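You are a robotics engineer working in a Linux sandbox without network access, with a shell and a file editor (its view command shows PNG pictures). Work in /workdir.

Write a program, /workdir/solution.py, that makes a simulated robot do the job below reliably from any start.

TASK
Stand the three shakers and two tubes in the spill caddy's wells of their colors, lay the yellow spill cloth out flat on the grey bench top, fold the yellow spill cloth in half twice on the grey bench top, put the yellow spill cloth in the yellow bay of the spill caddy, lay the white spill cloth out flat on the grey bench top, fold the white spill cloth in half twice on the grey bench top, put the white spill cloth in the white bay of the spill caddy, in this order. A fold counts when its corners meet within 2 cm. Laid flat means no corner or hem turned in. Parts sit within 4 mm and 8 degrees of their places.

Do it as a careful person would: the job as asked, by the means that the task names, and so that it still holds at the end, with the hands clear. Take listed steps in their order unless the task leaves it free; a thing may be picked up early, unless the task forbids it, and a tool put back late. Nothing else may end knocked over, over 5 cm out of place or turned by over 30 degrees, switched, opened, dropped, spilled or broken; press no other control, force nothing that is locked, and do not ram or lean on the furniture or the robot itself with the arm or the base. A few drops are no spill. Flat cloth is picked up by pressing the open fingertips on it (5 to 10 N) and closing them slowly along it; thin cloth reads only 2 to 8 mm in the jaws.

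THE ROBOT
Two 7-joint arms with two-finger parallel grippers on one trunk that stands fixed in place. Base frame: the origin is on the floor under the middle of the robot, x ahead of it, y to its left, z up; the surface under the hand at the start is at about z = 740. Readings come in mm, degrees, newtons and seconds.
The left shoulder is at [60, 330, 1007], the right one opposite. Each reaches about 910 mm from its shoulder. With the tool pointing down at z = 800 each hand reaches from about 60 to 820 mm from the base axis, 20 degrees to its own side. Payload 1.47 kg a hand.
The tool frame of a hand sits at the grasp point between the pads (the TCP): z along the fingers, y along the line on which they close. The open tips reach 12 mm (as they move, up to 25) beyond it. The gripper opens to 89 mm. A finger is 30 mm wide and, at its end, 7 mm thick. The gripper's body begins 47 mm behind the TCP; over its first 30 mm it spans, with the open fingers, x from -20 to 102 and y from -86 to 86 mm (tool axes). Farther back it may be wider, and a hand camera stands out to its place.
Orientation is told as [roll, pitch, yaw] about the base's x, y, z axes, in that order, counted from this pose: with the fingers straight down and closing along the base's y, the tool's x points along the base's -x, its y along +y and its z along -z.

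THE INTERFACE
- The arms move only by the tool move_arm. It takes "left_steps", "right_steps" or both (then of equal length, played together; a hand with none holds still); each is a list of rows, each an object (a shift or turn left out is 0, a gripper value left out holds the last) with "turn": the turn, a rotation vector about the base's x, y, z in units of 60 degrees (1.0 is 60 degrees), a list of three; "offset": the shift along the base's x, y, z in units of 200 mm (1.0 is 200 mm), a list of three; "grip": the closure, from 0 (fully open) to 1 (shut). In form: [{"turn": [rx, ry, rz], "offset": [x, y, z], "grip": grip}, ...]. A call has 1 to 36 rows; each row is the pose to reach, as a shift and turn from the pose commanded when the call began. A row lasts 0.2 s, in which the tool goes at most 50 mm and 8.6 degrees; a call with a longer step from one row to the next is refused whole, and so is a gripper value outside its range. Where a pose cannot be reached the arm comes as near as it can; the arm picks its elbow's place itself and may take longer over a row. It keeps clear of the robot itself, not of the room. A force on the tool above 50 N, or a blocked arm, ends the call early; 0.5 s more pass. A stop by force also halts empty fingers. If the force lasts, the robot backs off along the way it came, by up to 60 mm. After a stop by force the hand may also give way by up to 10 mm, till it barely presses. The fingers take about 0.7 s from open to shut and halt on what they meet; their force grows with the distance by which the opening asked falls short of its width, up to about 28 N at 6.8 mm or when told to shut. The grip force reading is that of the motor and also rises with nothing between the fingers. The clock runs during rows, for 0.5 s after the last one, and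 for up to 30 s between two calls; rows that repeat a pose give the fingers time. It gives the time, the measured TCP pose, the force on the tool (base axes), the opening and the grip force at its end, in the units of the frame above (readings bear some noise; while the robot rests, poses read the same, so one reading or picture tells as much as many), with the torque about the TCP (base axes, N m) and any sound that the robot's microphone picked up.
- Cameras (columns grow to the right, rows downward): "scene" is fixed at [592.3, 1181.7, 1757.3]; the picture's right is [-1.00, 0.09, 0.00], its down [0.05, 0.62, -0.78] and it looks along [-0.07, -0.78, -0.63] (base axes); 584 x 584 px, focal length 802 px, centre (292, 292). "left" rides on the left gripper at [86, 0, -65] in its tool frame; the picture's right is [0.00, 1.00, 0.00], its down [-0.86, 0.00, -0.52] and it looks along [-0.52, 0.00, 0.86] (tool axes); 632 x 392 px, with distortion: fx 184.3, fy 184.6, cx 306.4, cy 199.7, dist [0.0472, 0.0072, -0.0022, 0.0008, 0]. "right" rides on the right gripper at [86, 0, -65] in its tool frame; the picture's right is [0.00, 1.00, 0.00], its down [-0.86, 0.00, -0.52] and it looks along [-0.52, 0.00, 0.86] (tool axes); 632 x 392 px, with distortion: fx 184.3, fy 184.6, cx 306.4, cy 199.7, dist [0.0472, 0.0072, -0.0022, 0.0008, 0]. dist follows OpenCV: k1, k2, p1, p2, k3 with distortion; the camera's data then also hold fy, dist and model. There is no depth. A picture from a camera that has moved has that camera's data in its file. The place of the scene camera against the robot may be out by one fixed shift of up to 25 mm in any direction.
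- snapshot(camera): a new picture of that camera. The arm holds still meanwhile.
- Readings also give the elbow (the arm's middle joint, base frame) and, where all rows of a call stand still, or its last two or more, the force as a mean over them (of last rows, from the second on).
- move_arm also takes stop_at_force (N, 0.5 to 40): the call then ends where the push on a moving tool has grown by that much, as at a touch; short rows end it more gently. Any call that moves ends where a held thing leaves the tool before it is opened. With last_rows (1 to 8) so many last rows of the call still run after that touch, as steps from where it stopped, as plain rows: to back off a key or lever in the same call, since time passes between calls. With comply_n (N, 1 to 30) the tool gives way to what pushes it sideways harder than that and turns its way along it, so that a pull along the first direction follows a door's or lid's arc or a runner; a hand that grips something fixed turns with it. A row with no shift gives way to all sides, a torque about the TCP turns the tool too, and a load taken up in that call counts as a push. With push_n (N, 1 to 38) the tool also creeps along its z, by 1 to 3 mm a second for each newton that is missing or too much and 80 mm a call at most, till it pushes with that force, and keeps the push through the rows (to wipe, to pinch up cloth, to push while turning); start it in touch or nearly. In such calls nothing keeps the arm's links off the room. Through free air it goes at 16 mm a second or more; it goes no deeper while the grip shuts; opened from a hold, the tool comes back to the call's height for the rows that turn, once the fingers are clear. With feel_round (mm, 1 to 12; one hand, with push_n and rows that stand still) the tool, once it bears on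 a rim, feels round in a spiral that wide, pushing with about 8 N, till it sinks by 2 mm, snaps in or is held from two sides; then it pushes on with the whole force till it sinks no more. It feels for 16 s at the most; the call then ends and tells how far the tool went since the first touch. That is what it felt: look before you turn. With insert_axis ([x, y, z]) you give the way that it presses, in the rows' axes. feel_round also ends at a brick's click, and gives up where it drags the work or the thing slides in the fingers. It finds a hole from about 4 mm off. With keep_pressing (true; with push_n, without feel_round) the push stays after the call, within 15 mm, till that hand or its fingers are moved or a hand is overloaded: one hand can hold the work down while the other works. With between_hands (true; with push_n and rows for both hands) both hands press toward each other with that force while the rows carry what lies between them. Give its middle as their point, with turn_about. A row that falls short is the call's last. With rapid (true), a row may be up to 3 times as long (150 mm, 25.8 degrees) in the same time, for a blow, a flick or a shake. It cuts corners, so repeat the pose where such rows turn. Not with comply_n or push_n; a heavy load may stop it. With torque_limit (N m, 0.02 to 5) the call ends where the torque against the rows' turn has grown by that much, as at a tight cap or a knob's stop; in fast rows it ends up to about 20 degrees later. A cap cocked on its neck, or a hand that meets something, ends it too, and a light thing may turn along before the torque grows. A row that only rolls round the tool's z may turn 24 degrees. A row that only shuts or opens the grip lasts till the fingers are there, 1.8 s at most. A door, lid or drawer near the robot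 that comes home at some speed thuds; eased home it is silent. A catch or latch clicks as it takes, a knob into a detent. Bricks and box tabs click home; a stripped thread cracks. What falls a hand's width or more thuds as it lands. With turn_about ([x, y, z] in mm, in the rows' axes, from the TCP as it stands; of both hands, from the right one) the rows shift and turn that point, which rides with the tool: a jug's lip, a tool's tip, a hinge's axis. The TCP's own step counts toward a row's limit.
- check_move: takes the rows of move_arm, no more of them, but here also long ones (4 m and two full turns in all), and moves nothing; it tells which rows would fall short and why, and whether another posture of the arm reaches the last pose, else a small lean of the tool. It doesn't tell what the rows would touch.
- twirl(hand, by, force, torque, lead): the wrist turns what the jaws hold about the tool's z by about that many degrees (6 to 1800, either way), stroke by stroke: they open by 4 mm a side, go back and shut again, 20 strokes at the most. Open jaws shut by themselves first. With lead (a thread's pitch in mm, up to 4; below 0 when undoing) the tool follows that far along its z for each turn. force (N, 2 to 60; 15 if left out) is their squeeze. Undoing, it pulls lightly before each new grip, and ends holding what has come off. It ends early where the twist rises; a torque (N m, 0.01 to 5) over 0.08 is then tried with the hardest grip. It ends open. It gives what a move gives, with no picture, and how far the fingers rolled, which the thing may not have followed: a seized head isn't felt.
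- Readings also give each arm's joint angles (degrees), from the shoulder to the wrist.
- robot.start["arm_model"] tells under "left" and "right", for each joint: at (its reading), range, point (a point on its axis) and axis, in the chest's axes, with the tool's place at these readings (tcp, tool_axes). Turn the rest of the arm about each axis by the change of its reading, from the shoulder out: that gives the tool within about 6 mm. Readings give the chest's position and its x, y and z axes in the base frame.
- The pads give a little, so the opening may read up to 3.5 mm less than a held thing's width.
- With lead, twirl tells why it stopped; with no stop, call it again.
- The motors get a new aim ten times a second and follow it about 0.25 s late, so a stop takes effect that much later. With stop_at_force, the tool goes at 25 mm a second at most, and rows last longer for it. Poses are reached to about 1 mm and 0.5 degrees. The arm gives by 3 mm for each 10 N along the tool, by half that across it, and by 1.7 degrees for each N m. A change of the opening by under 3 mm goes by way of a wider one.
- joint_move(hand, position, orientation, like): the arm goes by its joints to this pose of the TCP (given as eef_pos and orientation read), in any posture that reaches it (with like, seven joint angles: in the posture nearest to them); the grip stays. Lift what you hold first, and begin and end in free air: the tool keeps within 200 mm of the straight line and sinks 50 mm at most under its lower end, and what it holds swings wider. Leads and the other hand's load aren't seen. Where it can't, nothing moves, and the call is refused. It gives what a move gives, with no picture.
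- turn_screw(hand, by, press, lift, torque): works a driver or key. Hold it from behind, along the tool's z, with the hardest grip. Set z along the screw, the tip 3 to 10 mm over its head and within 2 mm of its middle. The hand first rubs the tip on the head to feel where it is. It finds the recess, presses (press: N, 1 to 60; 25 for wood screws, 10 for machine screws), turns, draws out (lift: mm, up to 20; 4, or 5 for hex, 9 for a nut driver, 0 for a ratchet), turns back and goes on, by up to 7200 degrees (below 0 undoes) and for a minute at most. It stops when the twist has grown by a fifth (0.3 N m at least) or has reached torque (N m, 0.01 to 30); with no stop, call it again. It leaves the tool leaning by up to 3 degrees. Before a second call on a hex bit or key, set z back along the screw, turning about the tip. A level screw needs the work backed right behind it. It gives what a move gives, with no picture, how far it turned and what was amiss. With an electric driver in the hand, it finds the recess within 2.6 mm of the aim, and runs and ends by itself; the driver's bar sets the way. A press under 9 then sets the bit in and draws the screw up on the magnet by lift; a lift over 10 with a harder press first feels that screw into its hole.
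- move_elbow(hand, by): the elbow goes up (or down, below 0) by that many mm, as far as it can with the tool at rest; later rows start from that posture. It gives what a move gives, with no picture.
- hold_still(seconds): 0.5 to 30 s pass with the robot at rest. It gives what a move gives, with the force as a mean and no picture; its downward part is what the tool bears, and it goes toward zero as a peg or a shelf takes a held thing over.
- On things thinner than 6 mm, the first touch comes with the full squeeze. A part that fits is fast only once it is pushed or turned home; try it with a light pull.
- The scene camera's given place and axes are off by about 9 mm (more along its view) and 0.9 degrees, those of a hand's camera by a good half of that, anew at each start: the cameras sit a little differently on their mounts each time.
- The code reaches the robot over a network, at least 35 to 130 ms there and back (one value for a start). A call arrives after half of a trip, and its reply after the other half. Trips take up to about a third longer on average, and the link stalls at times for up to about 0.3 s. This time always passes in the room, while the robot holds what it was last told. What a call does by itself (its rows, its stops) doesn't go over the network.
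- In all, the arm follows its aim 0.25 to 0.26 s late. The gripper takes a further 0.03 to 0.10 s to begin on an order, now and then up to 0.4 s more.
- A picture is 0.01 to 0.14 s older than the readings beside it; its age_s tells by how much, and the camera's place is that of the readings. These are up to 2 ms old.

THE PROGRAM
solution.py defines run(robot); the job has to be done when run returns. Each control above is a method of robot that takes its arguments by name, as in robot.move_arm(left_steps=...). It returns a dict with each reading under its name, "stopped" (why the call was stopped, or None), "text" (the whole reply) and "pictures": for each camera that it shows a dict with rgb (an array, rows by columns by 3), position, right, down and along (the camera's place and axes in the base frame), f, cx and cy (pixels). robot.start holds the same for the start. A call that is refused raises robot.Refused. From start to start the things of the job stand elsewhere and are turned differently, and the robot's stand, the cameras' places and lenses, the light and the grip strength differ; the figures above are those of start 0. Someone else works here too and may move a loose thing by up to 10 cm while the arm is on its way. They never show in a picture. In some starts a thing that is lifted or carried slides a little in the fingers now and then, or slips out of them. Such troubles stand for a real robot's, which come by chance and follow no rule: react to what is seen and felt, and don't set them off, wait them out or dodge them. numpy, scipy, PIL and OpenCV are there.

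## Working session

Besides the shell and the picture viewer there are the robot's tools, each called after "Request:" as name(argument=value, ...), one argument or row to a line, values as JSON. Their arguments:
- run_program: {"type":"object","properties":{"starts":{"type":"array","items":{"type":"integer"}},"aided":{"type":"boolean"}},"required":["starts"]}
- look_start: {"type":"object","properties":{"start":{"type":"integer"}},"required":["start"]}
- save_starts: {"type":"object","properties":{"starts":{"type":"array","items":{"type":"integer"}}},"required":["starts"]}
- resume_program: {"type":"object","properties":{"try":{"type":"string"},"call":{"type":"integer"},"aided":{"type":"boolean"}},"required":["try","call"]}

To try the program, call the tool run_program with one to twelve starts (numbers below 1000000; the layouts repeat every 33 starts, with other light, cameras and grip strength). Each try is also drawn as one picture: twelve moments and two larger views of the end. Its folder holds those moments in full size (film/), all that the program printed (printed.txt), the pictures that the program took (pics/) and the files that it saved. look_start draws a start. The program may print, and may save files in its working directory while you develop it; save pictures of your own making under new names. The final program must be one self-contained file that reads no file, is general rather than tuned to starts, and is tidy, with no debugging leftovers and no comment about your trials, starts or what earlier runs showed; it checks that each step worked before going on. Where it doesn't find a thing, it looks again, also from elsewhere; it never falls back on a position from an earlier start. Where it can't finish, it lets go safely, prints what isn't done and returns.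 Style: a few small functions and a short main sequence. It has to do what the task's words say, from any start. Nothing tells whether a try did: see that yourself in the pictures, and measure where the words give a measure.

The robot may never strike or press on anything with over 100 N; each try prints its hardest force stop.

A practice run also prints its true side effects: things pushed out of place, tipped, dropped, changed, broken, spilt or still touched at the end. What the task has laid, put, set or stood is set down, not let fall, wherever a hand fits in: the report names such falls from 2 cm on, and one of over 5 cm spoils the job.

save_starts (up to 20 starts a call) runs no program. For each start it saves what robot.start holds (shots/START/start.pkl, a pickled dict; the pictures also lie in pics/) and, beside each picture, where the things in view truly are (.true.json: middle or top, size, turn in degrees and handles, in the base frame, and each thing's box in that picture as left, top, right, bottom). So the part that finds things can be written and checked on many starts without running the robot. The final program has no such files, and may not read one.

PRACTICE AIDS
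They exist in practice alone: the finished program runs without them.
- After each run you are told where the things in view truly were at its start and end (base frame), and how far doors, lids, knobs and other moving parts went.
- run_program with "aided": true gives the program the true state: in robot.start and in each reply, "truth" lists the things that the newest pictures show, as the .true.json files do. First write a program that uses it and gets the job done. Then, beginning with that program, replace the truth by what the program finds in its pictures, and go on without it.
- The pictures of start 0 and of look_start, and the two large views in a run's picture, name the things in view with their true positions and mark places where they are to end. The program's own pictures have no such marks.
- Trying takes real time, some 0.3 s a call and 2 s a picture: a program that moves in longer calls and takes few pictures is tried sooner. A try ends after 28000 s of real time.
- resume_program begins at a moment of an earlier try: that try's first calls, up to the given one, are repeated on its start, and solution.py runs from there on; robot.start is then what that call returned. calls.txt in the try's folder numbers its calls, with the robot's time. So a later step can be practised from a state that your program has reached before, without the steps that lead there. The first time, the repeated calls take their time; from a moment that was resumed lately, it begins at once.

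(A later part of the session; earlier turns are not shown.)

```bash
cd /workdir && cat dev/parts/40_room.py; cat dev/ik.py; cat dev/mock.py; cat dev/t23.py
```

```text
# ---------------------------------------------------------------- keeping track of the room

PARKED = {hand: pose((400, 450 * SIDE[hand]), 1030, 0) for hand in HANDS}
SURVEY = [
    {LEFT: pose((430, 380), 1070, 0, (14, 0)), RIGHT: pose((480, -330), 1080, 0, (18, 0))},
    {LEFT: pose((620, 230), 1070, 0, (40, 0)), RIGHT: pose((620, -150), 1070, 0, (40, 0))},
    {LEFT: pose((400, 260), 1070, 0, (14, 0)), RIGHT: pose((430, -30), 1070, 0, (14, 0))},
]


def other(hand):
    return LEFT if hand == RIGHT else RIGHT


def hand_boxes(opening):
    """Lowest and highest corners of boxes that hold the hand, in the tool's axes."""
    half = opening / 2
    return np.array([[(-16, -half - 12, -15), (16, half + 12, TIP)],
                     [(-20, -half - 42, -47), (20, half + 42, -15)],
                     [(-25, -80, -80), (105, 80, -47)],
                     [(-70, -55, -300), (105, 55, -77)]], float)


def hand_distance(p, opening, points):
    """The least distance of a hand in that pose from the points."""
    boxes, local = hand_boxes(opening), ((points - p[:3]) @ tool_axes(p))[:, None]
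    return np.linalg.norm(np.maximum(np.maximum(boxes[:, 0] - local, local - boxes[:, 1]), 0), axis=-1).min()


def hand_points(p, opening):
    """Points all over a hand in that pose."""
    return p[:3] + np.vstack([box_corners(*np.linspace(*box, 5).T) for box in hand_boxes(opening)]) @ tool_axes(p).T


class Room:
    """Where the bench, the caddy, the bottles and the cloths were last seen."""

    def __init__(self):
        self.low = self.high = self.caddy = self.bare = self.zone = self.strip = self.free_end = None
        self.cloths = {}            # colour: [x, y] of its middle on the bench
        self.stowed = {}            # colour: the way its open corner points in its bay
        self.chance = np.random.default_rng(0)
        self.bottles = {}           # colour: [x, y] if standing, [x, y, direction] if fallen, None if not known
        self.seated = set()
        self.misses = []            # (colour, place) of sightings that a close look did not bear out

    def well(self, colour):
        return on_caddy(self.caddy, BOTTLES[colour][2], RIM)[:2]

    def inside(self, xy):
        """Distance of points from the edge of the bench, below zero outside."""
        return np.minimum(xy - self.low, self.high - xy).min(axis=-1)

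    def obstacles(self, without):
        cells = Grid((-120, -178), (120, 178), 178 / 15).xy.reshape(-1, 2)
        in_bay = np.any([(abs(cells - bay) < 86).all(-1) for bay in BAYS.values()], axis=0)
        points = [on_caddy(self.caddy, cell, RIM) for cell in cells[~in_bay]]
        for colour, (radius, height, _) in BOTTLES.items():
            xy = self.well(colour) if colour in self.seated else self.bottles.get(colour)
            if xy is not None and colour != without:
                points += [[*(xy[:2] + radius * towards(a)), z] for a in range(0, 360, 30)
                           for z in np.linspace(BENCH, FLOOR + height, 7)]
        return np.array(points)

    def clearance(self, p, opening, obstacles):
        """The least distance of the hand from the obstacles and from the walls behind and right of the bench."""
        points = hand_points(p, opening)
        from_walls = min(self.high[0] - points[:, 0].max(), points[:, 1].min() - self.low[1]) - 10
        return min(hand_distance(p, opening, obstacles), from_walls)


def rise(rig):
    """Brings low hands straight up, and inward as far as their reach asks."""
    for hand in HANDS:
        if rig.pose[hand][2] < TRAVEL - 50:
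            up = within_reach(hand, at_height(rig.pose[hand], TRAVEL - 40))
            rig.move({hand: [at_height(rig.pose[hand], max(rig.pose[hand][2], 890)), up]})


def travel(rig, hand, goal, **options):
    """Takes one hand to a pose in free air, with the other one out of its way."""
    idle = rig.aim[other(hand)]
    if gap(idle, PARKED[other(hand)]) > 20:
        rig.move({other(hand): [at_height(idle, max(idle[2], 890)), PARKED[other(hand)]]})
    return rig.move({hand: goal}, settle=2, **options)


def look_at(rig, hand, xy, height, turn=0.0, opening=FULL_OPEN):
    """A picture from as nearly above xy as the hand reaches; `turn` counts from the arm's own direction."""
    direction, distance = bearing(hand, xy), max(gap(xy, shoulder(hand)), 350)
    choices = (camera_over(shoulder(hand)[:2] + (distance - back) * towards(direction), height, direction + turn * share, lean)
               for back in range(0, 400, 25) for share in (1, 0.6) for lean in (14, 24, 34, 44))
    goal = next((p for p in choices if slack(hand, p) > 8), PARKED[hand])
    if not travel(rig, hand, [at_height(rig.aim[hand], max(rig.aim[hand][2], ABOVE)), goal], opening=opening):
        travel(rig, hand, goal, opening=opening)
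    return rig.look(hand)


def sweep(rig):
    """Pictures of the whole bench from both hands, each time from somewhat different places."""
    rise(rig)
    views, shift = [], next(rig.sweep_shifts)
    for stop in SURVEY:
        rig.move({hand: p + [*shift, 0, 0, 0, 0] for hand, p in stop.items()}, opening=FULL_OPEN, settle=2)
        views += [rig.look(hand) for hand in HANDS]
    return views


def first_survey(rig, room):
    """Finds the bench and the caddy, and corrects the right camera's mount on the caddy's marks."""
    views = sweep(rig)
    for view in views[-2:]:
        balance_colours(view)
    room.low, room.high = find_bench(views)
    rig.elbow_room[RIGHT] = shoulder(RIGHT)[1] - room.low[1] - 175
    for _ in range(3):
        rough = spot_caddy(views)
        if rough is not None:
            spot = on_caddy(rough, (50, 0), RIM)[:2]
            close = [look_at(rig, RIGHT, spot, height, turn) for height, turn in ((1040, -100), (1020, 0), (1040, 100))]
            room.caddy = fit_caddy([view for view in views[1::2] + close], rough, calibrate=True)
            if room.caddy is not None:
                return note_things(room, views + close)
        views = sweep(rig)
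    raise Trouble("the spill caddy was not found")


def note_things(room, views):
    room.bare = mosaic(views, BENCH_GRID, BENCH, looks_like_bench)[0] > 0.5
    for colour in BAYS:
        mask = cloth_mask(views, room, colour, BENCH_GRID)[0]
        if mask.any():
            room.cloths[colour] = BENCH_GRID.xy[mask].mean(axis=0)
    for colour in BOTTLES.keys() - room.seated:
        allowed = (room.inside(BENCH_GRID.xy) > 25) & (BENCH_GRID.xy[..., 0] > room.low[0] + 60 * (colour == "black"))
        for place in [place for name, place in room.misses if name == colour]:
            allowed = allowed * np.where(np.linalg.norm(BENCH_GRID.xy - place[:2], axis=-1) < 25, 0.6, 1.0)
        place, fit = spot_cap(views, colour, BENCH + BOTTLES[colour][1], BENCH_GRID, allowed)
        if fit < 0.42:
            lying, lying_fit = spot_fallen(views, colour, BENCH_GRID, allowed)
            place, fit = (lying, lying_fit) if lying_fit > fit + 0.28 else (place, fit)
        room.bottles[colour] = place if fit > 0.15 else None


def survey(rig, room):
    views = sweep(rig)
    rough = spot_caddy(views, room.caddy)
    if rough is not None and np.linalg.norm(rough - room.caddy) > 12:
        print("NOTE caddy seen at", rough, room.caddy)  #DEV
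        find_caddy(rig, room, rough[:2], FULL_OPEN)
    note_things(room, views)


def caddy_in_place(room, view):
    """Whether the picture shows the caddy where it was; small shifts are taken over."""
    exact = fit_caddy([view], room.caddy)
    if exact is not None:
        room.caddy = exact
        return True
    marks = caddy_marks(view, room.caddy, 5)
    return any(gap(view.pixels(on_caddy(room.caddy, local, local[2])), pixel) < 1.5 for local, pixel in marks)


def find_caddy(rig, room, spot, opening=None):
    """Looks for the caddy from above that spot, with whatever the right hand holds."""
    for height, turn in ((1080, 0), (1110, 70), (1110, -70)):
        view = look_at(rig, RIGHT, spot, height, turn, opening)
        rough = spot_caddy([view], room.caddy)
        if rough is not None:
            exact = fit_caddy([view], rough)
            room.caddy = rough if exact is None else exact
            spot = room.caddy[:2]
            if exact is not None:
                return


import pickle,sys,re,glob,numpy as np
sys.path.insert(0,'/workdir/dev')
from sol import *
ST=pickle.load(open('/workdir/shots/0/start.pkl','rb')); M=ST['arm_model']
def rot(a,t):
    K=np.array([[0,-a[2],a[1]],[a[2],0,-a[0]],[-a[1],a[0],0]]); return np.eye(3)+math.sin(t)*K+(1-math.cos(t))*K@K
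class Arm:
    def __init__(s,hand):
        m=M[hand]; s.at=np.array(m['at']); s.pt=np.array(m['point'])+[0,0,1007.1]; s.ax=np.array([unit(j) for j in m['axis']])
        s.rng=np.array(m['range'],float); s.tcp=np.array(m['tcp'])+[0,0,1007.1]; s.A=np.array(m['tool_axes']).T; s.el=np.array(ST[hand+'_elbow'])
    def fk(s,q):
        R,t=np.eye(3),np.zeros(3); P=[];X=[]
        for k in range(7):
            p,a=R@s.pt[k]+t,R@s.ax[k]; P.append(p); X.append(a)
            if k==3: el=R@s.el+t
            r=rot(a,math.radians(q[k]-s.at[k])); R,t=r@R,r@(t-p)+p
        return R@s.tcp+t,R@s.A,np.array(P),np.array(X),el
    def jac(s,q):
        c,A,P,X,el=s.fk(q); return np.vstack([np.cross(X,c-P).T/1000,X.T]),c,A,el
    def step(s,q,pos,A1,W=np.ones(7),n=3):
        for _ in range(n):
            J,c,A,el=s.jac(q); e=np.r_[(pos-c)/1000,Rotation.from_matrix(A1@A.T).as_rotvec()]
            JW=J*W; q=q+np.degrees(W*(JW.T@np.linalg.solve(JW@JW.T+1e-4*np.eye(6),e)))
        return q
def calls(f):
    out=[]
    for l in open(f):
        m=re.search(r'R(\d+) \[([^\]]*)\] \[([^\]]*)\] F\S+ \S+ \S+ w(\S+) g\S+ J\[([^\]]*)\] E\[([^\]]*)\]',l)
        if m:
            v=lambda s:np.array(s.split(','),float); A=Rotation.from_euler('xyz',v(m[3]),degrees=True).as_matrix()*[-1,1,-1]
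            out.append(dict(n=int(m[1]),pos=v(m[2]),A=A,q=v(m[5]),el=v(m[6]),w=float(m[4]),line=l))
    return out
if __name__=='__main__':
    np.set_printoptions(precision=0,suppress=True,linewidth=200)
    a=Arm('right'); C=calls('/workdir/runs/028_start418/log.txt'); print(a.fk(C[5]['q'])[0],C[5]['pos'],a.fk(C[5]['q'])[4],C[5]['el'],abs(a.fk(C[5]['q'])[1]-C[5]['A']).max())
    k=0
    for f in sorted(glob.glob('/workdir/runs/028_start*/log.txt')):
        C=calls(f)
        for c0,c1 in zip(C,C[1:]):
            if c1['n'] and c1['el'][1]<-470 and gap(c0['pos'],c1['pos'])>100 and k<24:
                q=c0['q']; rv=Rotation.from_matrix(c1['A']@c0['A'].T).as_rotvec(); k+=1
                for t in np.linspace(0,1,25)[1:]: q=a.step(q,c0['pos']+t*(c1['pos']-c0['pos']),Rotation.from_rotvec(t*rv).as_matrix()@c0['A'])
                print(f[-11:-8],c0['pos'],c1['pos'],c0['q'][:3],'->',c1['q'][:3],q[:3],c1['el'],a.fk(q)[4])
from off import *
from t12 import room_of

class Fake:
    class Refused(Exception): pass
    def __init__(s):
        s.P={h:PARKED[h][:3].copy() for h in HANDS}; s.A={h:tool_axes(PARKED[h]) for h in HANDS}; s.w={h:88.6 for h in HANDS}; s.t={h:0. for h in HANDS}; s.low=[]; s.n=0; s.start=s.reply()
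    def reply(s):
        r={'stopped':None,'text':'','t':0}
        for h in HANDS:
            r[h+'_eef_pos']=s.P[h].tolist(); r[h+'_orientation']=Rotation.from_matrix(s.A[h]*[-1,1,-1]).as_euler('xyz',degrees=True).tolist()
            r[h+'_joint angles']=[0]*6+[SIDE[h]*(s.t[h]-bearing(h,s.P[h]))]; r[h+'_opening']=max(s.w[h],6); r[h+'_contact_force']=[0,0,0]; r[h+'_moment']=[0,0,0]; r[h+'_grip_force']=0; r[h+'_elbow']=(shoulder(h)+[0,90*(s.n%3==0),290]).tolist()
        return r
    def move_arm(s,**kw):
        s.n+=1
        for h in HANDS:
            rows=kw.get(h+'_steps')
            if not rows: continue
            assert len(rows)<=36; P0,A0=s.P[h].copy(),s.A[h].copy()
            for r in rows:
                P=P0+200*np.array(r.get('offset',[0,0,0])); A=Rotation.from_rotvec(60*np.array(r.get('turn',[0,0,0])),degrees=True).as_matrix()@A0
                assert np.linalg.norm(P-s.P[h])<=50 and np.degrees(Rotation.from_matrix(A@s.A[h].T).magnitude())<=8.6,(P,s.P[h])
                s.P[h],s.A[h]=P,A; s.w[h]=88.6*(1-r['grip']) if 'grip' in r else s.w[h]
                lean=unit(A[:2,2])*math.degrees(math.acos(np.clip(-A[2,2],-1,1))); t=-heading(tool_axes(pose((0,0),0,0,lean)).T@A[:,0]); s.t[h]+=wrap(t-s.t[h])
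                p=np.array([*P,s.t[h],*lean]); sl=slack(h,p)
                if sl<0: s.low.append((h,p.round(),round(sl)))
        return s.reply()
    def move_elbow(s,**kw): return s.reply()
    def joint_move(s,**kw): return s.reply()
    def snapshot(s,camera):
        p=load(f'/workdir/shots/0/pics/000_{camera}.png').picture; A=s.A[camera]@np.array([[0,-.8558,-.5172],[1,0,0],[0,-.5172,.8558]])
        p.update(position=s.P[camera]+s.A[camera]@CAMERA_IN_TOOL,right=A[:,0],down=A[:,1],along=A[:,2]); return {'pictures':{camera:p}}
def outline_of(run,k,shift=None):
    L=[l for l in open(f'/workdir/runs/{run}/log.txt') if l.startswith('SEE')][k]; f=glob.glob(f'/workdir/runs/{run}/o_{k:02d}*')[0]; im=cv2.imread(f); c=np.array([float(x) for x in L.split('[')[1].split(']')[0].split()])
    g=Grid.around(c if shift is None else shift,210,1.25); rgb=im[::-1,::-1,::-1].astype('f4')+1
    m=(yellowness(rgb) if 'yellow' in f else whiteness(rgb))>.45
    if 'white' in f and 'first' in L: m[:,int(168+(65/1.25)):]=False
    return Outline(biggest_blob(ndimage.binary_opening(ndimage.binary_fill_holes(ndimage.binary_closing(m,iterations=3)))),g),im,g
def rect(c,a,b,t=0):
    g=Grid.around(c,200,1.5); d=g.xy-c; return Outline((abs(d@towards(t))<a/2)&(abs(d@perp(towards(t)))<b/2),g)
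import os; os.makedirs('/tmp/dry',exist_ok=True); os.chdir('/tmp/dry')
import sys; sys.path.insert(0,'/workdir/dev')
from off import *
from t12 import room_of
import sol, io, contextlib, traceback, types
sys.modules['devx']=types.SimpleNamespace(save=lambda *a:None,u8=lambda a:np.clip(a,0,255).astype('u1')[...,::-1].copy(),text=lambda *a:None)
import devx2
from mock import Fake, rect
np.set_printoptions(precision=0,suppress=True)
sf,lb,sp,eo=shortfall,lies_in_bay,spin,even_out
def one(s):
  out=[]
  for c in BAYS:
    f=Fake(); rig=Rig(f); r=room_of(s); r.bare=np.ones(BENCH_GRID.xy.shape[:2],bool); st={'k':0,'a':2}
    def see(rig,room,colour):
        k=st['k']; st['k']+=1
        look_at(rig,RIGHT,room.zone,1120)
        return [lambda:rect(room.zone+[50,200],130,150,20),lambda:rect(room.zone+[30,0],120,110,30),lambda:rect(room.zone+[30,0],245,150,80),lambda:rect(room.zone+[30,0],249,249,4),lambda:rect(room.strip-[10,0],128,258,2),lambda:rect(room.strip-[10,0]-90*room.free_end,129,135,st['a'])][min(k,5)]()
    def track(fn):
        def g(*a):
            o=fn(*a); st['a']=heading(o)-45; return o
        return g
    sol.see_cloth=see; sol.spin=track(sp); sol.even_out=track(eo)
    G=iter([(5,0),(5,0),(22,1) if s%2 else (11,3)]+[(11,3)]*9); sol.survey=lambda *a:None; sol.shortfall=lambda *a:(sf(*a),np.array(next(G),float))[1]; sol.caddy_in_place=lambda *a:True
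    sol.lies_in_bay=lambda *a:(lb(*a),True)[1]
    buf=io.StringIO()
    try:
        with contextlib.redirect_stdout(buf): put_away(rig,r,c)
    except Exception: out.append(traceback.format_exc())
    out.append(f"{s} {c[0]} {f.n} {[l[:44] for l in buf.getvalue().split(chr(10)) if l.startswith(('bay','T ','SPIN','EVEN','NOTE'))]} {len(f.low)} {sorted(f.low,key=lambda x:x[2])[:1]}")
  return '\n'.join(out)
from multiprocessing import Pool
with Pool(8) as p: print('\n'.join(p.map(one,list(map(int,sys.argv[1:])))))
```

```bash
cd /workdir && cat dev/parts/50_bottles.py dev/parts/90_main.py; cat dev/wrapper.py
```

```text
# ---------------------------------------------------------------- bottles

GRIP_DEPTH = 15.0           # the TCP sits this far under the top of a cap
HOVER = 886.0               # TCP height with the fingertips just above the tallest bottle
CARRY = 950.0
LEANS = (0, 15, 28, 40, 48, 56, 63)


def jaws_for(colour):
    return 2 * BOTTLES[colour][0] + 26


def best_stance(room, hand, colour, xy, foot, lean):
    """The best pose with that lean for holding a bottle that stands at xy, or None."""
    obstacles, found = room.obstacles(without=colour), []
    for swing in range(-150, 151, 15):
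        turn = bearing(hand, xy) + swing
        p = pose(xy, foot + BOTTLES[colour][1] - GRIP_DEPTH, turn, lean * towards(turn))
        reach = min(slack(hand, p), slack(hand, at_height(p, CARRY)))
        free = room.clearance(p, jaws_for(colour), obstacles) if reach > 3 else 0
        if free > 5:
            found.append((min(free, 25) + 0.3 * min(reach, 40) - 0.03 * abs(swing), swing, p))
    return max(found)[2] if found else None


def carry_way(start, end):
    """Poses at carrying height between two stances, along which a held bottle stays upright."""
    lean = np.linalg.norm(end[4:])
    return [pose(p, CARRY, p[3], lean * towards(p[3])) for p in np.linspace(start, end, 7)]


def free_spots(room, colour):
    """Bare places for putting a bottle down, those best reached by both hands first."""
    xy = BENCH_GRID.xy[::8, ::8]
    bare_around = ndimage.distance_transform_edt(room.bare)[::8, ::8] * BENCH_GRID.step
    free = (bare_around > 45) & (beyond_caddy(room.caddy, xy) > 70)
    for name, place in room.bottles.items():
        if place is not None and name != colour and name not in room.seated:
            free &= np.linalg.norm(xy - place, axis=-1) > 120
    return sorted(xy[free], key=lambda spot: gap(spot, (500, -20)))[:6]


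def plan_transfer(room, colour, direct):
    """(hand, pick pose, put pose) for a bottle: to its well if `direct`, else to a handier spot; or None."""
    start = room.bottles[colour]
    goals = [room.well(colour)] if direct else [spot for spot in free_spots(room, colour) if gap(spot, start) > 60]
    for lean in LEANS:
        for hand in [RIGHT] if direct else [RIGHT, LEFT]:
            pick = best_stance(room, hand, colour, start, BENCH, lean)
            for goal in goals if pick is not None else []:
                put = best_stance(room, hand, colour, goal, FLOOR if direct else BENCH, lean)
                if put is not None and way_slack(hand, carry_way(pick, put)) > 0:
                    return hand, pick, put
        if direct and lean >= 40:
            break
    return None


def holds_bottle(rig, hand, colour):
    return abs(rig.opening(hand) - 2 * BOTTLES[colour][0] + 1) < 5


def let_go(rig, hand, opening):
    rig.fingers([hand], [opening])
    rig.move({hand: at_height(rig.aim[hand], max(CARRY, rig.aim[hand][2]))}, step=25)


def grasp_bottle(rig, hand, colour):
    """Shuts the fingers and lifts; tells whether the bottle came along."""
    rig.fingers([hand], [2 * BOTTLES[colour][0] + 6, 0])
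    if holds_bottle(rig, hand, colour):
        rig.move({hand: at_height(rig.aim[hand], CARRY)}, step=25)
    else:
        let_go(rig, hand, jaws_for(colour))
    return holds_bottle(rig, hand, colour)


def pick_bottle(rig, room, hand, colour, pick):
    """Lifts a standing bottle; returns how far its axis lies to the camera side of the TCP, or None."""
    travel(rig, hand, [at_height(pick, CARRY), at_height(pick, HOVER)], opening=FULL_OPEN)
    seen = measure_cap(rig.look(hand), colour, BENCH + BOTTLES[colour][1], pick)
    room.bottles[colour] = seen = seen if seen is not None and room.inside(seen) > 10 else None
    print("seen", colour, seen, pick[3:])  #DEV
    if seen is None:
        room.misses.append((colour, pick))
    if seen is None or gap(seen, pick) > 12:
        return None
    pick = pose(seen, *pick[2:4], pick[4:])
    rig.move({hand: at_height(pick, HOVER - 8)}, opening=jaws_for(colour), settle=2)
    room.bottles[colour] = None
    if not rig.move({hand: pick}, step=12, stop_at_force=5):
        return let_go(rig, hand, jaws_for(colour))
    offset = (seen - rig.pose[hand][:2]) @ towards(pick[3])
    if grasp_bottle(rig, hand, colour):
        return offset
    return room.misses.append((colour, pick))


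def lower_bottle(rig, hand, put):
    """Lowers the held bottle till it bears on something; tells whether that is about as low as `put`."""
    rig.move({hand: raised(put, -8)}, step=12, stop_at_force=4)
    return rig.pose[hand][2] < put[2] + 16


def over_well(rig, room, colour, put):
    """Carries the held bottle over its well, wherever the caddy now is; returns the stance there, or None."""
    lean = np.linalg.norm(put[4:])
    for _ in range(3):
        if put is None or not rig.move({RIGHT: carry_way(rig.aim[RIGHT], put)}, settle=2):
            return None
        if not caddy_in_place(room, rig.look(RIGHT)):
            find_caddy(rig, room, room.caddy[:2])
            if gap(put, room.well(colour)) < 12:
                rig.move({RIGHT: at_height(put, CARRY)}, settle=2)
        if gap(put, room.well(colour)) < 12:
            return put if holds_bottle(rig, RIGHT, colour) else None
        put = best_stance(room, RIGHT, colour, room.well(colour), FLOOR, lean)
    return None


def insert_bottle(rig, put):
    """Lowers the held bottle into the well under it, feeling for the hole if it lands on the rim."""
    on_rim = raised(put, RIM - FLOOR)
    rig.move({RIGHT: at_height(put, CARRY - 8)})
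    for _ in range(3):
        if lower_bottle(rig, RIGHT, put):
            return True
        if rig.pose[RIGHT][2] > on_rim[2] + 14:
            return False
        touched = rig.pose[RIGHT][2]
        rig.move({RIGHT: at_height(put, touched + 4)})
    if lower_bottle(rig, RIGHT, put):
        return True
    rig.fingers([RIGHT], [0, 0], push_n=6, feel_round=5, insert_axis=[0, 0, -1])
    return rig.pose[RIGHT][2] < put[2] + 16


def put_down(rig, room, hand, colour, way):
    rig.move({hand: way[:-1]}, settle=1)
    if holds_bottle(rig, hand, colour):
        lower_bottle(rig, hand, way[-1])
    let_go(rig, hand, jaws_for(colour))
    room.misses.clear()


def free_stance(room, hand, colour, lean):
    stances = (best_stance(room, hand, colour, spot, BENCH, lean) for spot in free_spots(room, colour))
    stance = next((p for p in stances if p is not None), None)
    if stance is None:
        raise Trouble(f"there is no free spot for the {colour} bottle")
    return stance


def set_aside(rig, room, hand, colour, put):
    put_down(rig, room, hand, colour, carry_way(rig.aim[hand], put) + [put])
    room.bottles[colour] = put[:2]


def is_seated(room, view, colour):
    cap = Grid.around(room.well(colour), 60, 2.0)
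    inside = np.linalg.norm(cap.xy - room.well(colour), axis=-1) < BOTTLES[colour][0] - 4
    return coloured(view.sample(cap.at(FLOOR + BOTTLES[colour][1]))[0], colour)[inside].mean() > 0.75


def transfer(rig, room, colour, direct, plan):
    hand, pick, put = plan
    lean = np.linalg.norm(put[4:])
    offset = pick_bottle(rig, room, hand, colour, pick)
    if offset is None:
        return
    if not direct:
        return set_aside(rig, room, hand, colour, put)
    put = over_well(rig, room, colour, put)
    print("well", colour, room.well(colour), offset, room.caddy)  #DEV
    if put is not None and insert_bottle(rig, pose(room.well(colour) - offset * towards(put[3]), *put[2:4], put[4:])):
        let_go(rig, hand, jaws_for(colour))
        view = rig.look(hand)
        caddy_in_place(room, view)
        if is_seated(room, view, colour):
            room.seated.add(colour)
    elif holds_bottle(rig, hand, colour):
        rig.move({hand: at_height(rig.aim[hand], CARRY)}, step=25)
        set_aside(rig, room, hand, colour, free_stance(room, hand, colour, lean))


def fallen_grips(room, colour, lying):
    """Ways to take a fallen bottle, as (hand, pose, whether it can then be stood up); the best first."""
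    axis, obstacles, jaws = towards(lying[2]), room.obstacles(without=colour), jaws_for(colour)
    for hand in (RIGHT, LEFT):
        near_cap = lying[:2] + (BOTTLES[colour][1] / 2 - 18) * axis
        p = pose(near_cap, BENCH + 31, wrist_turn(hand, near_cap, lying[2]), -30 * axis)
        if way_slack(hand, [p, at_height(p, CARRY)]) > 3 and room.clearance(p, jaws, obstacles) > 6:
            yield hand, p, True
    options = []
    for hand, flip, lean, swing in itertools.product(HANDS, (0, 180), (0, 10, 20, 30, 40, 50), (0, -35, 35)):
        slant = lean * towards(bearing(hand, lying) + swing)
        askew = abs(slant @ perp(axis))
        height = 1.5 + abs(slant @ axis) / 4 + askew * jaws / 110
        p = tips_at(lying[:2], height, wrist_turn(hand, lying, lying[2] + flip), slant)
        if askew < 36 and way_slack(hand, [p, at_height(p, CARRY)]) > 0:
            options.append((askew + lean / 4 - min(room.clearance(raised(p, 34), jaws, obstacles), 15), hand, p))
    for _, hand, p in sorted(options, key=lambda option: option[0]):
        yield hand, p, False


def raise_fallen(rig, room, colour):
    """Stands a fallen bottle on a free spot, or first lays it there if the slanted hand cannot get at it."""
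    rough, room.bottles[colour] = room.bottles[colour], None
    views = [look_at(rig, RIGHT if rough[1] < 150 else LEFT, rough[:2] + shift, 1030)
             for shift in ((0, 45), (-30, -45))]
    grid = Grid.around(rough, 160, 2.0)
    standing, fit = spot_cap(views, colour, BENCH + BOTTLES[colour][1], grid, room.inside(grid.xy) > 10)
    if fit > 0.55:
        room.bottles[colour] = standing
        return
    lying, fit = spot_fallen(views, colour, grid, room.inside(grid.xy) > 10)
    hand, pick, stands = next(fallen_grips(room, colour, lying), (None, None, None))
    print("fallen", colour, lying, fit, hand, pick)  #DEV
    if fit < 0.55 or hand is None:
        return room.misses.append((colour, rough))
    put = free_stance(room, hand, colour, 60 if stands else 0)
    if not stands:
        turn = wrist_turn(hand, put, bearing(hand, put) - 50 * SIDE[hand] + pick[3] - lying[2])
        put = pose(put, pick[2] + 3, *((pick[3], pick[4:]) if pick[4:].any() else (turn,)))
    travel(rig, hand, [at_height(pick, CARRY), at_height(pick, HOVER)], opening=jaws_for(colour))
    if not rig.move({hand: pick}, step=12, stop_at_force=5):
        rig.move({hand: raised(rig.aim[hand], 3)})
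    if grasp_bottle(rig, hand, colour):
        put_down(rig, room, hand, colour, [pose(put, CARRY, put[3]), at_height(put, CARRY), put])


def next_transfer(room):
    """The handiest bottle to move next, as (colour, direct, plan), or None."""
    waiting = [colour for colour in BOTTLES.keys() - room.seated if room.bottles[colour] is not None]
    waiting.sort(key=lambda colour: gap(room.bottles[colour], shoulder(RIGHT)))
    for direct in (True, False):
        plans = [(colour, direct, plan) for colour in waiting for plan in [plan_transfer(room, colour, direct)] if plan]
        if plans:
            return min(plans, key=lambda choice: np.linalg.norm(choice[2][1][4:]))
    return None


def stock_bottles(rig, room):
    for _ in range(30):
        waiting = [colour for colour in BOTTLES if colour not in room.seated]
        if not waiting:
            return
        if any(room.bottles[colour] is None for colour in waiting):
            survey(rig, room)
        fallen = [colour for colour in waiting if room.bottles[colour] is not None and len(room.bottles[colour]) == 3]
        choice = None if fallen else next_transfer(room)
        print("transfer", choice and choice[:2], {c: room.bottles[c] for c in waiting}, choice and choice[2])  #DEV
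        if fallen:
            raise_fallen(rig, room, fallen[0])
        elif choice is not None:
            transfer(rig, room, *choice)
        else:
            room.bottles[waiting[0]] = None
    raise Trouble("not in their wells: " + ", ".join(waiting))


# ---------------------------------------------------------------- the job

def check_bottles(rig, room):
    """Looks at all wells once more, and stocks again any that has lost its bottle."""
    for colour in BOTTLES:
        if not is_seated(room, look_at(rig, RIGHT, room.well(colour), 1030), colour):
            room.seated.discard(colour)
            room.bottles[colour] = None
    stock_bottles(rig, room)


def check_cloths(rig, room):
    """Looks into both bays once more; from the first disturbed cloth on, the cloths are put away anew."""
    def in_order(colour):
        if P.get("spoil") == colour: return False  #DEV
        return lies_in_bay(rig, room, colour, room.stowed[colour], FOLD_LIMIT + 1)

    for colour in list(itertools.dropwhile(in_order, BAYS)):
        print("NOTE redo", colour)  #DEV
        fetch_back(rig, room, colour, surely_there=True)
        put_away(rig, room, colour)


def clear_hands(rig, room):
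    """Sets down whatever a hand still holds, and takes both hands away."""
    for hand in HANDS:
        if 1.2 < rig.opening(hand) < 45 and rig.reply[hand + "_grip_force"] > 3:
            if room.caddy is not None and beyond_caddy(room.caddy, rig.aim[hand][:2]) < 80:
                choose_zone(room, "white")
                up = at_height(rig.aim[hand], CARRY)
                travel(rig, hand, [up, pose(room.zone, CARRY, up[3], up[4:])])
            rig.move({hand: at_height(rig.aim[hand], BENCH + 30)}, step=12, stop_at_force=4)
            let_go(rig, hand, FULL_OPEN)
    rise(rig)
    rig.move(PARKED, opening=FULL_OPEN)


def run(robot):
    rig, room = Rig(robot), Room()
    to_do = ["the shakers and tubes", *(f"the {colour} cloth" for colour in BAYS)]
    try:
        first_survey(rig, room)
        print('bench', room.low, room.high, 'caddy', room.caddy, 'mount', rig.mount[RIGHT])  #DEV
        stock_bottles(rig, room)
        to_do.pop(0)
        for colour in BAYS:
            put_away(rig, room, colour)
            to_do.pop(0)
        to_do.append("the last check of the caddy")
        check_bottles(rig, room)
        check_cloths(rig, room)
        print("ALL DONE")  #DEV
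    except Exception as trouble:
        import traceback; print(traceback.format_exc())  #DEV
        print(f"Stopped, because {trouble}. Not done: {', '.join(to_do)}.")
    with contextlib.suppress(robot.Refused):
        clear_hands(rig, room)
import sys; sys.path.insert(0,'/workdir/dev')
import sol, devx2
from dbg import *
END=0
def run(robot):
    np.set_printoptions(precision=1,suppress=True,linewidth=250)
    s=Spy(robot); s.stop=END; n=start_no()
    sol.P['spoil']={396:'yellow',403:'yellow',405:'white'}.get(n)
    try: sol.run(s)
    except Exception: print(traceback.format_exc()[-100:])
```

```bash
cd /workdir && cat dev/parts/70_cloth.py
```

```text
# ---------------------------------------------------------------- handling a cloth

LAYER = 2.2                 # thickness of one layer of cloth
PINCH = 50.0                # opening from which a pleat is pinched up
OUT, HOME = np.array([1.0, 0.0]), np.array([-1.0, 0.0])


def choose_zone(room, colour):
    """The middle of the free lane on the bench in which that cloth is laid out and folded."""
    xy = BENCH_GRID.xy[BENCH_GRID.xy[..., 0] < 680]
    right = max([room.low[1], *xy[beyond_caddy(room.caddy, xy) < 8][:, 1]])
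    left = room.high[1] - (160 if colour == "yellow" else 20)
    y = (left + right) / 2 if left - right < 440 else np.clip(20, right + 220, left - 220)
    room.zone = np.array([room.low[0] + 200, y])


def holding(rig, hands):
    return all(rig.opening(hand) > 1.2 for hand in hands)


def keeping_still(side, least=10):
    """The stance for which the finger on that side stays where it is while the jaws move."""
    return lambda opening: pose(-np.array(side) * max(opening, least) / 2, 0, 0)


def withdraw(rig, hands):
    """Draws open fingers back along the tool, then up."""
    clear = {hand: drawn_back(rig.aim[hand], 45) for hand in hands}
    rig.move({hand: [p, within_reach(hand, pose(p, max(ABOVE + 40, p[2]), p[3]))]
              for hand, p in clear.items()}, step=25)


def release(rig, hands, opening=PINCH, still=(0.0, 0.0)):
    """Lets go of the cloth, after lowering it if it still hangs from a hand."""
    aloft = [hand for hand in hands if holding(rig, [hand]) and rig.pose[hand][2] > BENCH + 85]
    if aloft:
        rig.move({hand: at_height(rig.aim[hand], ABOVE - 30) for hand in aloft}, step=25)
        rig.move({hand: at_height(rig.aim[hand], BENCH + 55) for hand in aloft}, step=12, stop_at_force=4)
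    thickness = max(10, *(rig.opening(hand) for hand in hands))
    openings = [0, *np.linspace(thickness, opening, 6)[1:], opening] if any(still) else [opening]
    rig.fingers(hands, openings, keeping_still(still, thickness))
    withdraw(rig, hands)


def hover(rig, grips, width):
    if len(grips) == 1:
        (hand, p), = grips.items()
        way = [at_height(p, TRAVEL - 30)] * (gap(p, rig.aim[hand]) > 150) + [at_height(p, ABOVE)]
        travel(rig, hand, way, opening=width)
    else:
        rig.move({hand: [at_height(p, TRAVEL - 30), at_height(p, ABOVE)]
                  for hand, p in grips.items()}, opening=width, settle=1)


def pinch(rig, grips, width=PINCH, force=7):
    """Pinches up a pleat with each hand; a hand that comes up empty tries again, wider and harder."""
    hover(rig, grips, width)
    empty = dict(grips)
    for jaws, push in ((width, force), (width + 14, force + 3)):
        rig.move({hand: raised(p, 32) for hand, p in empty.items()}, step=25, settle=1, opening=jaws)
        rig.move(empty, step=6, stop_at_force=5)
        rig.fingers(list(empty), [jaws, jaws, jaws, jaws / 2, 0, 0], push_n=push)
        print("PINCH", jaws, push, [rig.opening(hand) for hand in grips])  #DEV
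        empty = {hand: p for hand, p in grips.items() if not holding(rig, [hand])}
        if not empty:
            return True
        rig.move({hand: raised(rig.aim[hand], 32) for hand in empty})
    release(rig, list(grips))
    return False


def trail(end, direction, profile):
    """Poses that come to `end` in that direction; the profile gives how far back and how much higher each is."""
    return [end + [*(-back * direction), up, 0, 0, 0] for back, up in profile]


def strip_off(rig, room, hand):
    """Frees a hand of a cloth that may hang on a finger: trails it onto the lane, where the other hand pins it."""
    helper, side = other(hand), np.array([0.0, SIDE[hand]])
    end = tips_at(room.zone + 40 * side, 14, 90 * SIDE[hand], -22 * side)
    way = trail(end, side, ((190, 270), (170, 170), (30, 16), (0, 0)))
    pin = tips_at(room.zone - 40 * side, LAYER, 90 * SIDE[helper], 22 * side)
    travel(rig, hand, way[0], opening=36)
    rig.move({hand: way[:-1]}, step=28)
    rig.move({hand: way[-1]}, step=12, stop_at_force=5)
    aside = at_height(pin, TRAVEL - 30) - [*(80 * side), 0, 0, 0, 0]
    rig.move({helper: [aside, raised(pin, 40)]}, step=30, opening=24, settle=1)
    rig.move({helper: pin}, step=6, stop_at_force=5)
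    rig.fingers([helper], [24] * 4, push_n=12, keep_pressing=True)
    for leaving in (hand, helper):
        back = drawn_back(rig.aim[leaving], 110)
        rig.move({leaving: [back, at_height(back, TRAVEL - 30) + [0, 60 * SIDE[leaving], 0, 0, 0, 0]]}, step=20)


def see_cloth(rig, room, colour):
    """The cloth's outline. If it is not where it was left, the fingers are cleared and the whole bench is searched."""
    for _ in range(3):
        expected = room.cloths.setdefault(colour, room.zone)
        outline = trace_cloth(rig, room, colour)
        if outline is not None and gap(outline.centre, expected) < 175:
            return outline
        print("NOTE cloth lost", expected, outline and outline.centre)  #DEV
        for hand in HANDS:
            strip_off(rig, room, hand)
        survey(rig, room)
    raise Trouble(f"the {colour} cloth was not found")


def easiest_grip(room, spots):
    """The handiest way to pinch at one of the (rating, spot, height, turn) given, as (hand, pose)."""
    options, obstacles = [], room.obstacles(None)
    for (rating, spot, height, turn), hand, flip, lean in itertools.product(spots, HANDS, (0, 180), (0, 15, 30, 42)):
        p = tips_at(spot, height + lean / 5, wrist_turn(hand, spot, turn + flip), lean * towards(bearing(hand, spot)))
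        home = pose(room.zone, 900, p[3])
        reach = way_slack(hand, [p, at_height(p, TRAVEL - 30), home])
        if reach > 3 and room.inside(spot) > 30 and room.clearance(p, PINCH, obstacles) > 5:
            options.append((rating + lean / 20 - min(reach, 60) / 200 + room.chance.random() / 2, hand, p))
    if not options:
        raise Trouble("the cloth is out of reach")
    return min(options, key=lambda option: option[0])[1:]


def slide_in(rig, room, outline):
    """Draws the cloth over the bench to the middle of the lane, by the rim that faces it."""
    way = room.zone + [20, 0] - outline.centre
    rim = outline.rim(outline.centre, unit(way))
    hand, p = easiest_grip(room, [(back / 30 + swing / 30, rim - back * unit(way), LAYER, heading(way) + 90 + swing)
                                  for back in (32, 60, 90) for swing in (0, 45, 90)])
    if pinch(rig, {hand: p}):
        end = tips_at(p[:2] + way, 8, p[3])
        rig.move({hand: [raised(p, 10), raised(end, 4), end]}, step=30)
        release(rig, [hand], still=-unit(way))


def corner_spots(outline):
    """Places for pinching the cloth, as easiest_grip takes them; free corners are best."""
    yield 4, outline.centre, LAYER, 0
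    for corner in outline.corners:
        inward = unit(corner.back + corner.ahead)
        depth = np.clip(27 / math.tan(math.radians(min(corner.angle, 120) / 2)) + 9, 32, 55)
        yield doubt(corner), corner.place + depth * inward, LAYER, heading(inward)


def drag_out(rig, room, spots):
    """Lifts the cloth clear by one of those spots and draws it out along the lane; tells whether it got hold."""
    hand, p = easiest_grip(room, spots)
    if not pinch(rig, {hand: p}):
        return False
    x, y = room.low[0] + 85, room.zone[1]
    turn = wrist_turn(hand, room.zone, 90 * SIDE[hand])
    lift = [at_height(p, 860), at_height(p, 950), within_reach(hand, pose((x + 290, y), 1090, turn, (20, 0)))]
    if rig.move({hand: lift}, step=35, settle=3):
        down = [lift[-1] + [10, 0, -20, 0, 0, 0], pose((x + 40, y), 810, turn), tips_at((x, y), 8, turn)]
        rig.move({hand: down}, step=28)
    release(rig, [hand])
    return True


def doubt(corner):
    """Near zero for what looks like a free corner of the cloth; pointed tips mostly hide one."""
    return min(corner.flaw, 1.4 if corner.angle < 75 else 2.2)


def end_grip(outline, corner, side, chord, turning):
    """The spot nearest to a corner where both fingers, closing across the rim, stand on cloth; and the rim's way."""
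    rim = side if side @ chord > 0.6 and corner.flaw < 1.5 else chord
    inward = turning * perp(rim)
    steps = itertools.product(range(20, 84, 5), range(29, 60, 5))
    for along, deep in sorted(steps, key=lambda step: step[0] + 1.5 * step[1]):
        spot = corner.place + along * rim + deep * inward
        if all(outline.depth(spot + u * rim + v * inward) > 0 for u in (-8, 8) for v in (-25, 27)):
            return spot, heading(-rim)
    return None


def hem_way(room, turns, width, direction):
    """The ways of both hands that lay a hanging sheet down along the lane."""
    end = room.low[0] + (105 if direction[0] < 0 else 365)
    profile = ((290, 234), (282, 206), (205, 168), (30, 16), (0, 0))
    ways = {hand: trail(tips_at((end, room.zone[1] + SIDE[hand] * width / 2), 7, turns[hand]), direction, profile)
            for hand in HANDS}
    for way in ways.values():
        way[0][4] = way[1][4] = 8.0 * (direction[0] < 0)
    return ways


def swing_round(grips, ends):
    """Ways of both hands up from their grips and on to those poses, in which the line between them turns evenly."""
    first, last = (np.array([at_height(grips[hand], 900) for hand in HANDS]), np.array([ends[hand] for hand in HANDS]))
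    before, after = (pair[0, :2] - pair[1, :2] for pair in (first, last))
    ways = {hand: [] for hand in HANDS}
    for share in np.linspace(0, 1, 5):
        pair = first + share * (last - first)
        line = towards(heading(before) + share * wrap(heading(after) - heading(before)))
        half = line * np.interp(share, (0, 1), (gap(*first), gap(*last))) / 2
        for hand, p in zip(HANDS, pair):
            ways[hand].append(pose(pair[:, :2].mean(axis=0) + SIDE[hand] * half, *p[2:4], p[4:]))
    return ways


def edge_grips(room, outline, first, second):
    """Poses for both hands on the rim between two corners, their turns and the direction for laying it; or None.

    The sheet is laid toward the strip of cloth outside the grips, which would otherwise end up turned over.
    """
    chord = unit(second.place - first.place)
    ends = [end_grip(outline, first, first.ahead, chord, 1), end_grip(outline, second, second.back, -chord, -1)]
    if None in ends:
        return None
    width, obstacles = gap(ends[0][0], ends[1][0]), room.obstacles(None)
    orders = [(ends, HOME), (ends[::-1], OUT)]
    if ends[1][0][1] - ends[0][0][1] > 30:
        orders.reverse()
    for flips in ((0, 0), (180, 0), (0, 180)):
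        splay = np.clip((135 + sum(flips) / 3.6 - width) / 3, 0, 20)
        for order, direction in orders:
            line = unit(order[0][0] - order[1][0])
            swing = wrap(90 - heading(line))
            grips, turns = {}, {}
            for hand, (spot, outward), flip in zip(HANDS, order, flips):
                grips[hand] = tips_at(spot, LAYER + splay / 5, wrist_turn(hand, spot, outward + flip),
                                      -splay * SIDE[hand] * line)
                turns[hand] = grips[hand][3] + swing + wrap(90 * SIDE[hand] + flip - grips[hand][3] - swing)
            ways = hem_way(room, turns, max(width, 170), direction)
            tops = {hand: way[0] - [0, 0, 0, 0, 0, SIDE[hand] * splay] for hand, way in ways.items()}
            lifts = swing_round(grips, tops)
            if abs(swing) < 120 and splay < 20 and all(
                    way_slack(hand, [at_height(grips[hand], TRAVEL - 30), grips[hand], *lifts[hand], *ways[hand]]) > 0
                    and room.clearance(grips[hand], PINCH, obstacles) > 5 for hand in HANDS) and all(
                    hand_distance(left, PINCH, hand_points(right, PINCH)) > 4 for left, right in zip(*lifts.values())):
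                return grips, turns, direction
    return None


def find_hem(room, outline, shun):
    """A plan for lifting the cloth by the two corners that most likely end one hem, or None.

    The longer one of the vectors in `shun`, the more the rim on that side is avoided.
    """
    rated = []
    for first, second in itertools.permutations(outline.corners, 2):
        length = gap(first.place, second.place)
        outward = -perp(unit(second.place - first.place))
        outside = (outline.between(first, second) - first.place) @ outward
        if 150 < length < 285 and outside.max() < 45:
            odd = doubt(first) + doubt(second) + abs(length - SHEET + 5) / 35 + (outside.max() - outside.min()) / 25
            rated.append((odd + max([0, *(side @ outward for side in shun)]) + room.chance.random() / 2, first, second))
    plans = (edge_grips(room, outline, first, second) for _, first, second in sorted(rated, key=lambda pair: pair[0]))
    return next((plan for plan in plans if plan is not None), None)


def lay_out(rig, room, grips, turns, direction, doubled):
    """Lifts the cloth by one hem with both hands, draws the hem taut and lays the sheet down.

    A `doubled` cloth is pinched lightly, so that its lower layer stays behind.
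    """
    if not pinch(rig, grips, *((42, 3.5) if doubled else (PINCH, 6))):
        return
    start = hem_way(room, turns, gap(*grips.values()), direction)
    for hand, way in start.items():
        way[0][5] = -SIDE[hand] * np.linalg.norm(grips[hand][4:])
    if rig.move(swing_round(grips, {hand: way[0] for hand, way in start.items()}), step=30, settle=3):
        taut = {hand: way[0] for hand, way in hem_way(room, turns, SHEET - 20, direction).items()}
        rig.move(taut, step=2.5, stop_at_force=1.5)
        width = gap(*rig.aim.values()) - 12
        print("taut", gap(*grips.values()), width, rig.force(LEFT), rig.force(RIGHT), direction, grips)  #DEV
        rig.move(hem_way(room, turns, width, direction), step=25)
    release(rig, HANDS, still=-direction)


def is_flat(outline, least_side):
    _, _, length, width = outline.box()
    square = len(outline.corners) == 4 and all(corner.flaw < 1.5 and corner.angle < 106 for corner in outline.corners)
    return square and width > SHEET - 12 and outline.area > max(0.95 * length * width, least_side ** 2)


def flatten(rig, room, colour, misfolded):
    """Lays the cloth out by its hems till it is flat; where no hem shows, draws it out by one corner.

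    A `misfolded` cloth is opened by its near hem and then given a quarter turn, or its creases would misfold it again.
    """
    near_misses, shun = 0, [4 * OUT] * misfolded
    while rig.has_time():
        outline = see_cloth(rig, room, colour)
        if misfolded and outline.area > 0.88 * SHEET ** 2:
            misfolded, shun = False, [4 * OUT, 4 * HOME]
        elif is_flat(outline, SHEET - 9 - min(0.5 * near_misses, 5)):
            return outline
        near_misses += outline.area > 0.88 * SHEET ** 2
        plan, shun = find_hem(room, outline, shun), []
        if gap(outline.centre, room.zone) > 160:
            P["tag"] = "slide"  #DEV
            slide_in(rig, room, outline)
        elif plan is None:
            P["tag"] = "drag"  #DEV
            drag_out(rig, room, corner_spots(outline))
        else:
            P["tag"] = "lay"  #DEV
            lay_out(rig, room, *plan, doubled=150 ** 2 < outline.area < 195 ** 2)
            shun = [1.8 * plan[2]]
        room.cloths[colour] = room.zone + [30, 0]
    raise Trouble(f"the time ran out before the {colour} cloth lay flat")
```

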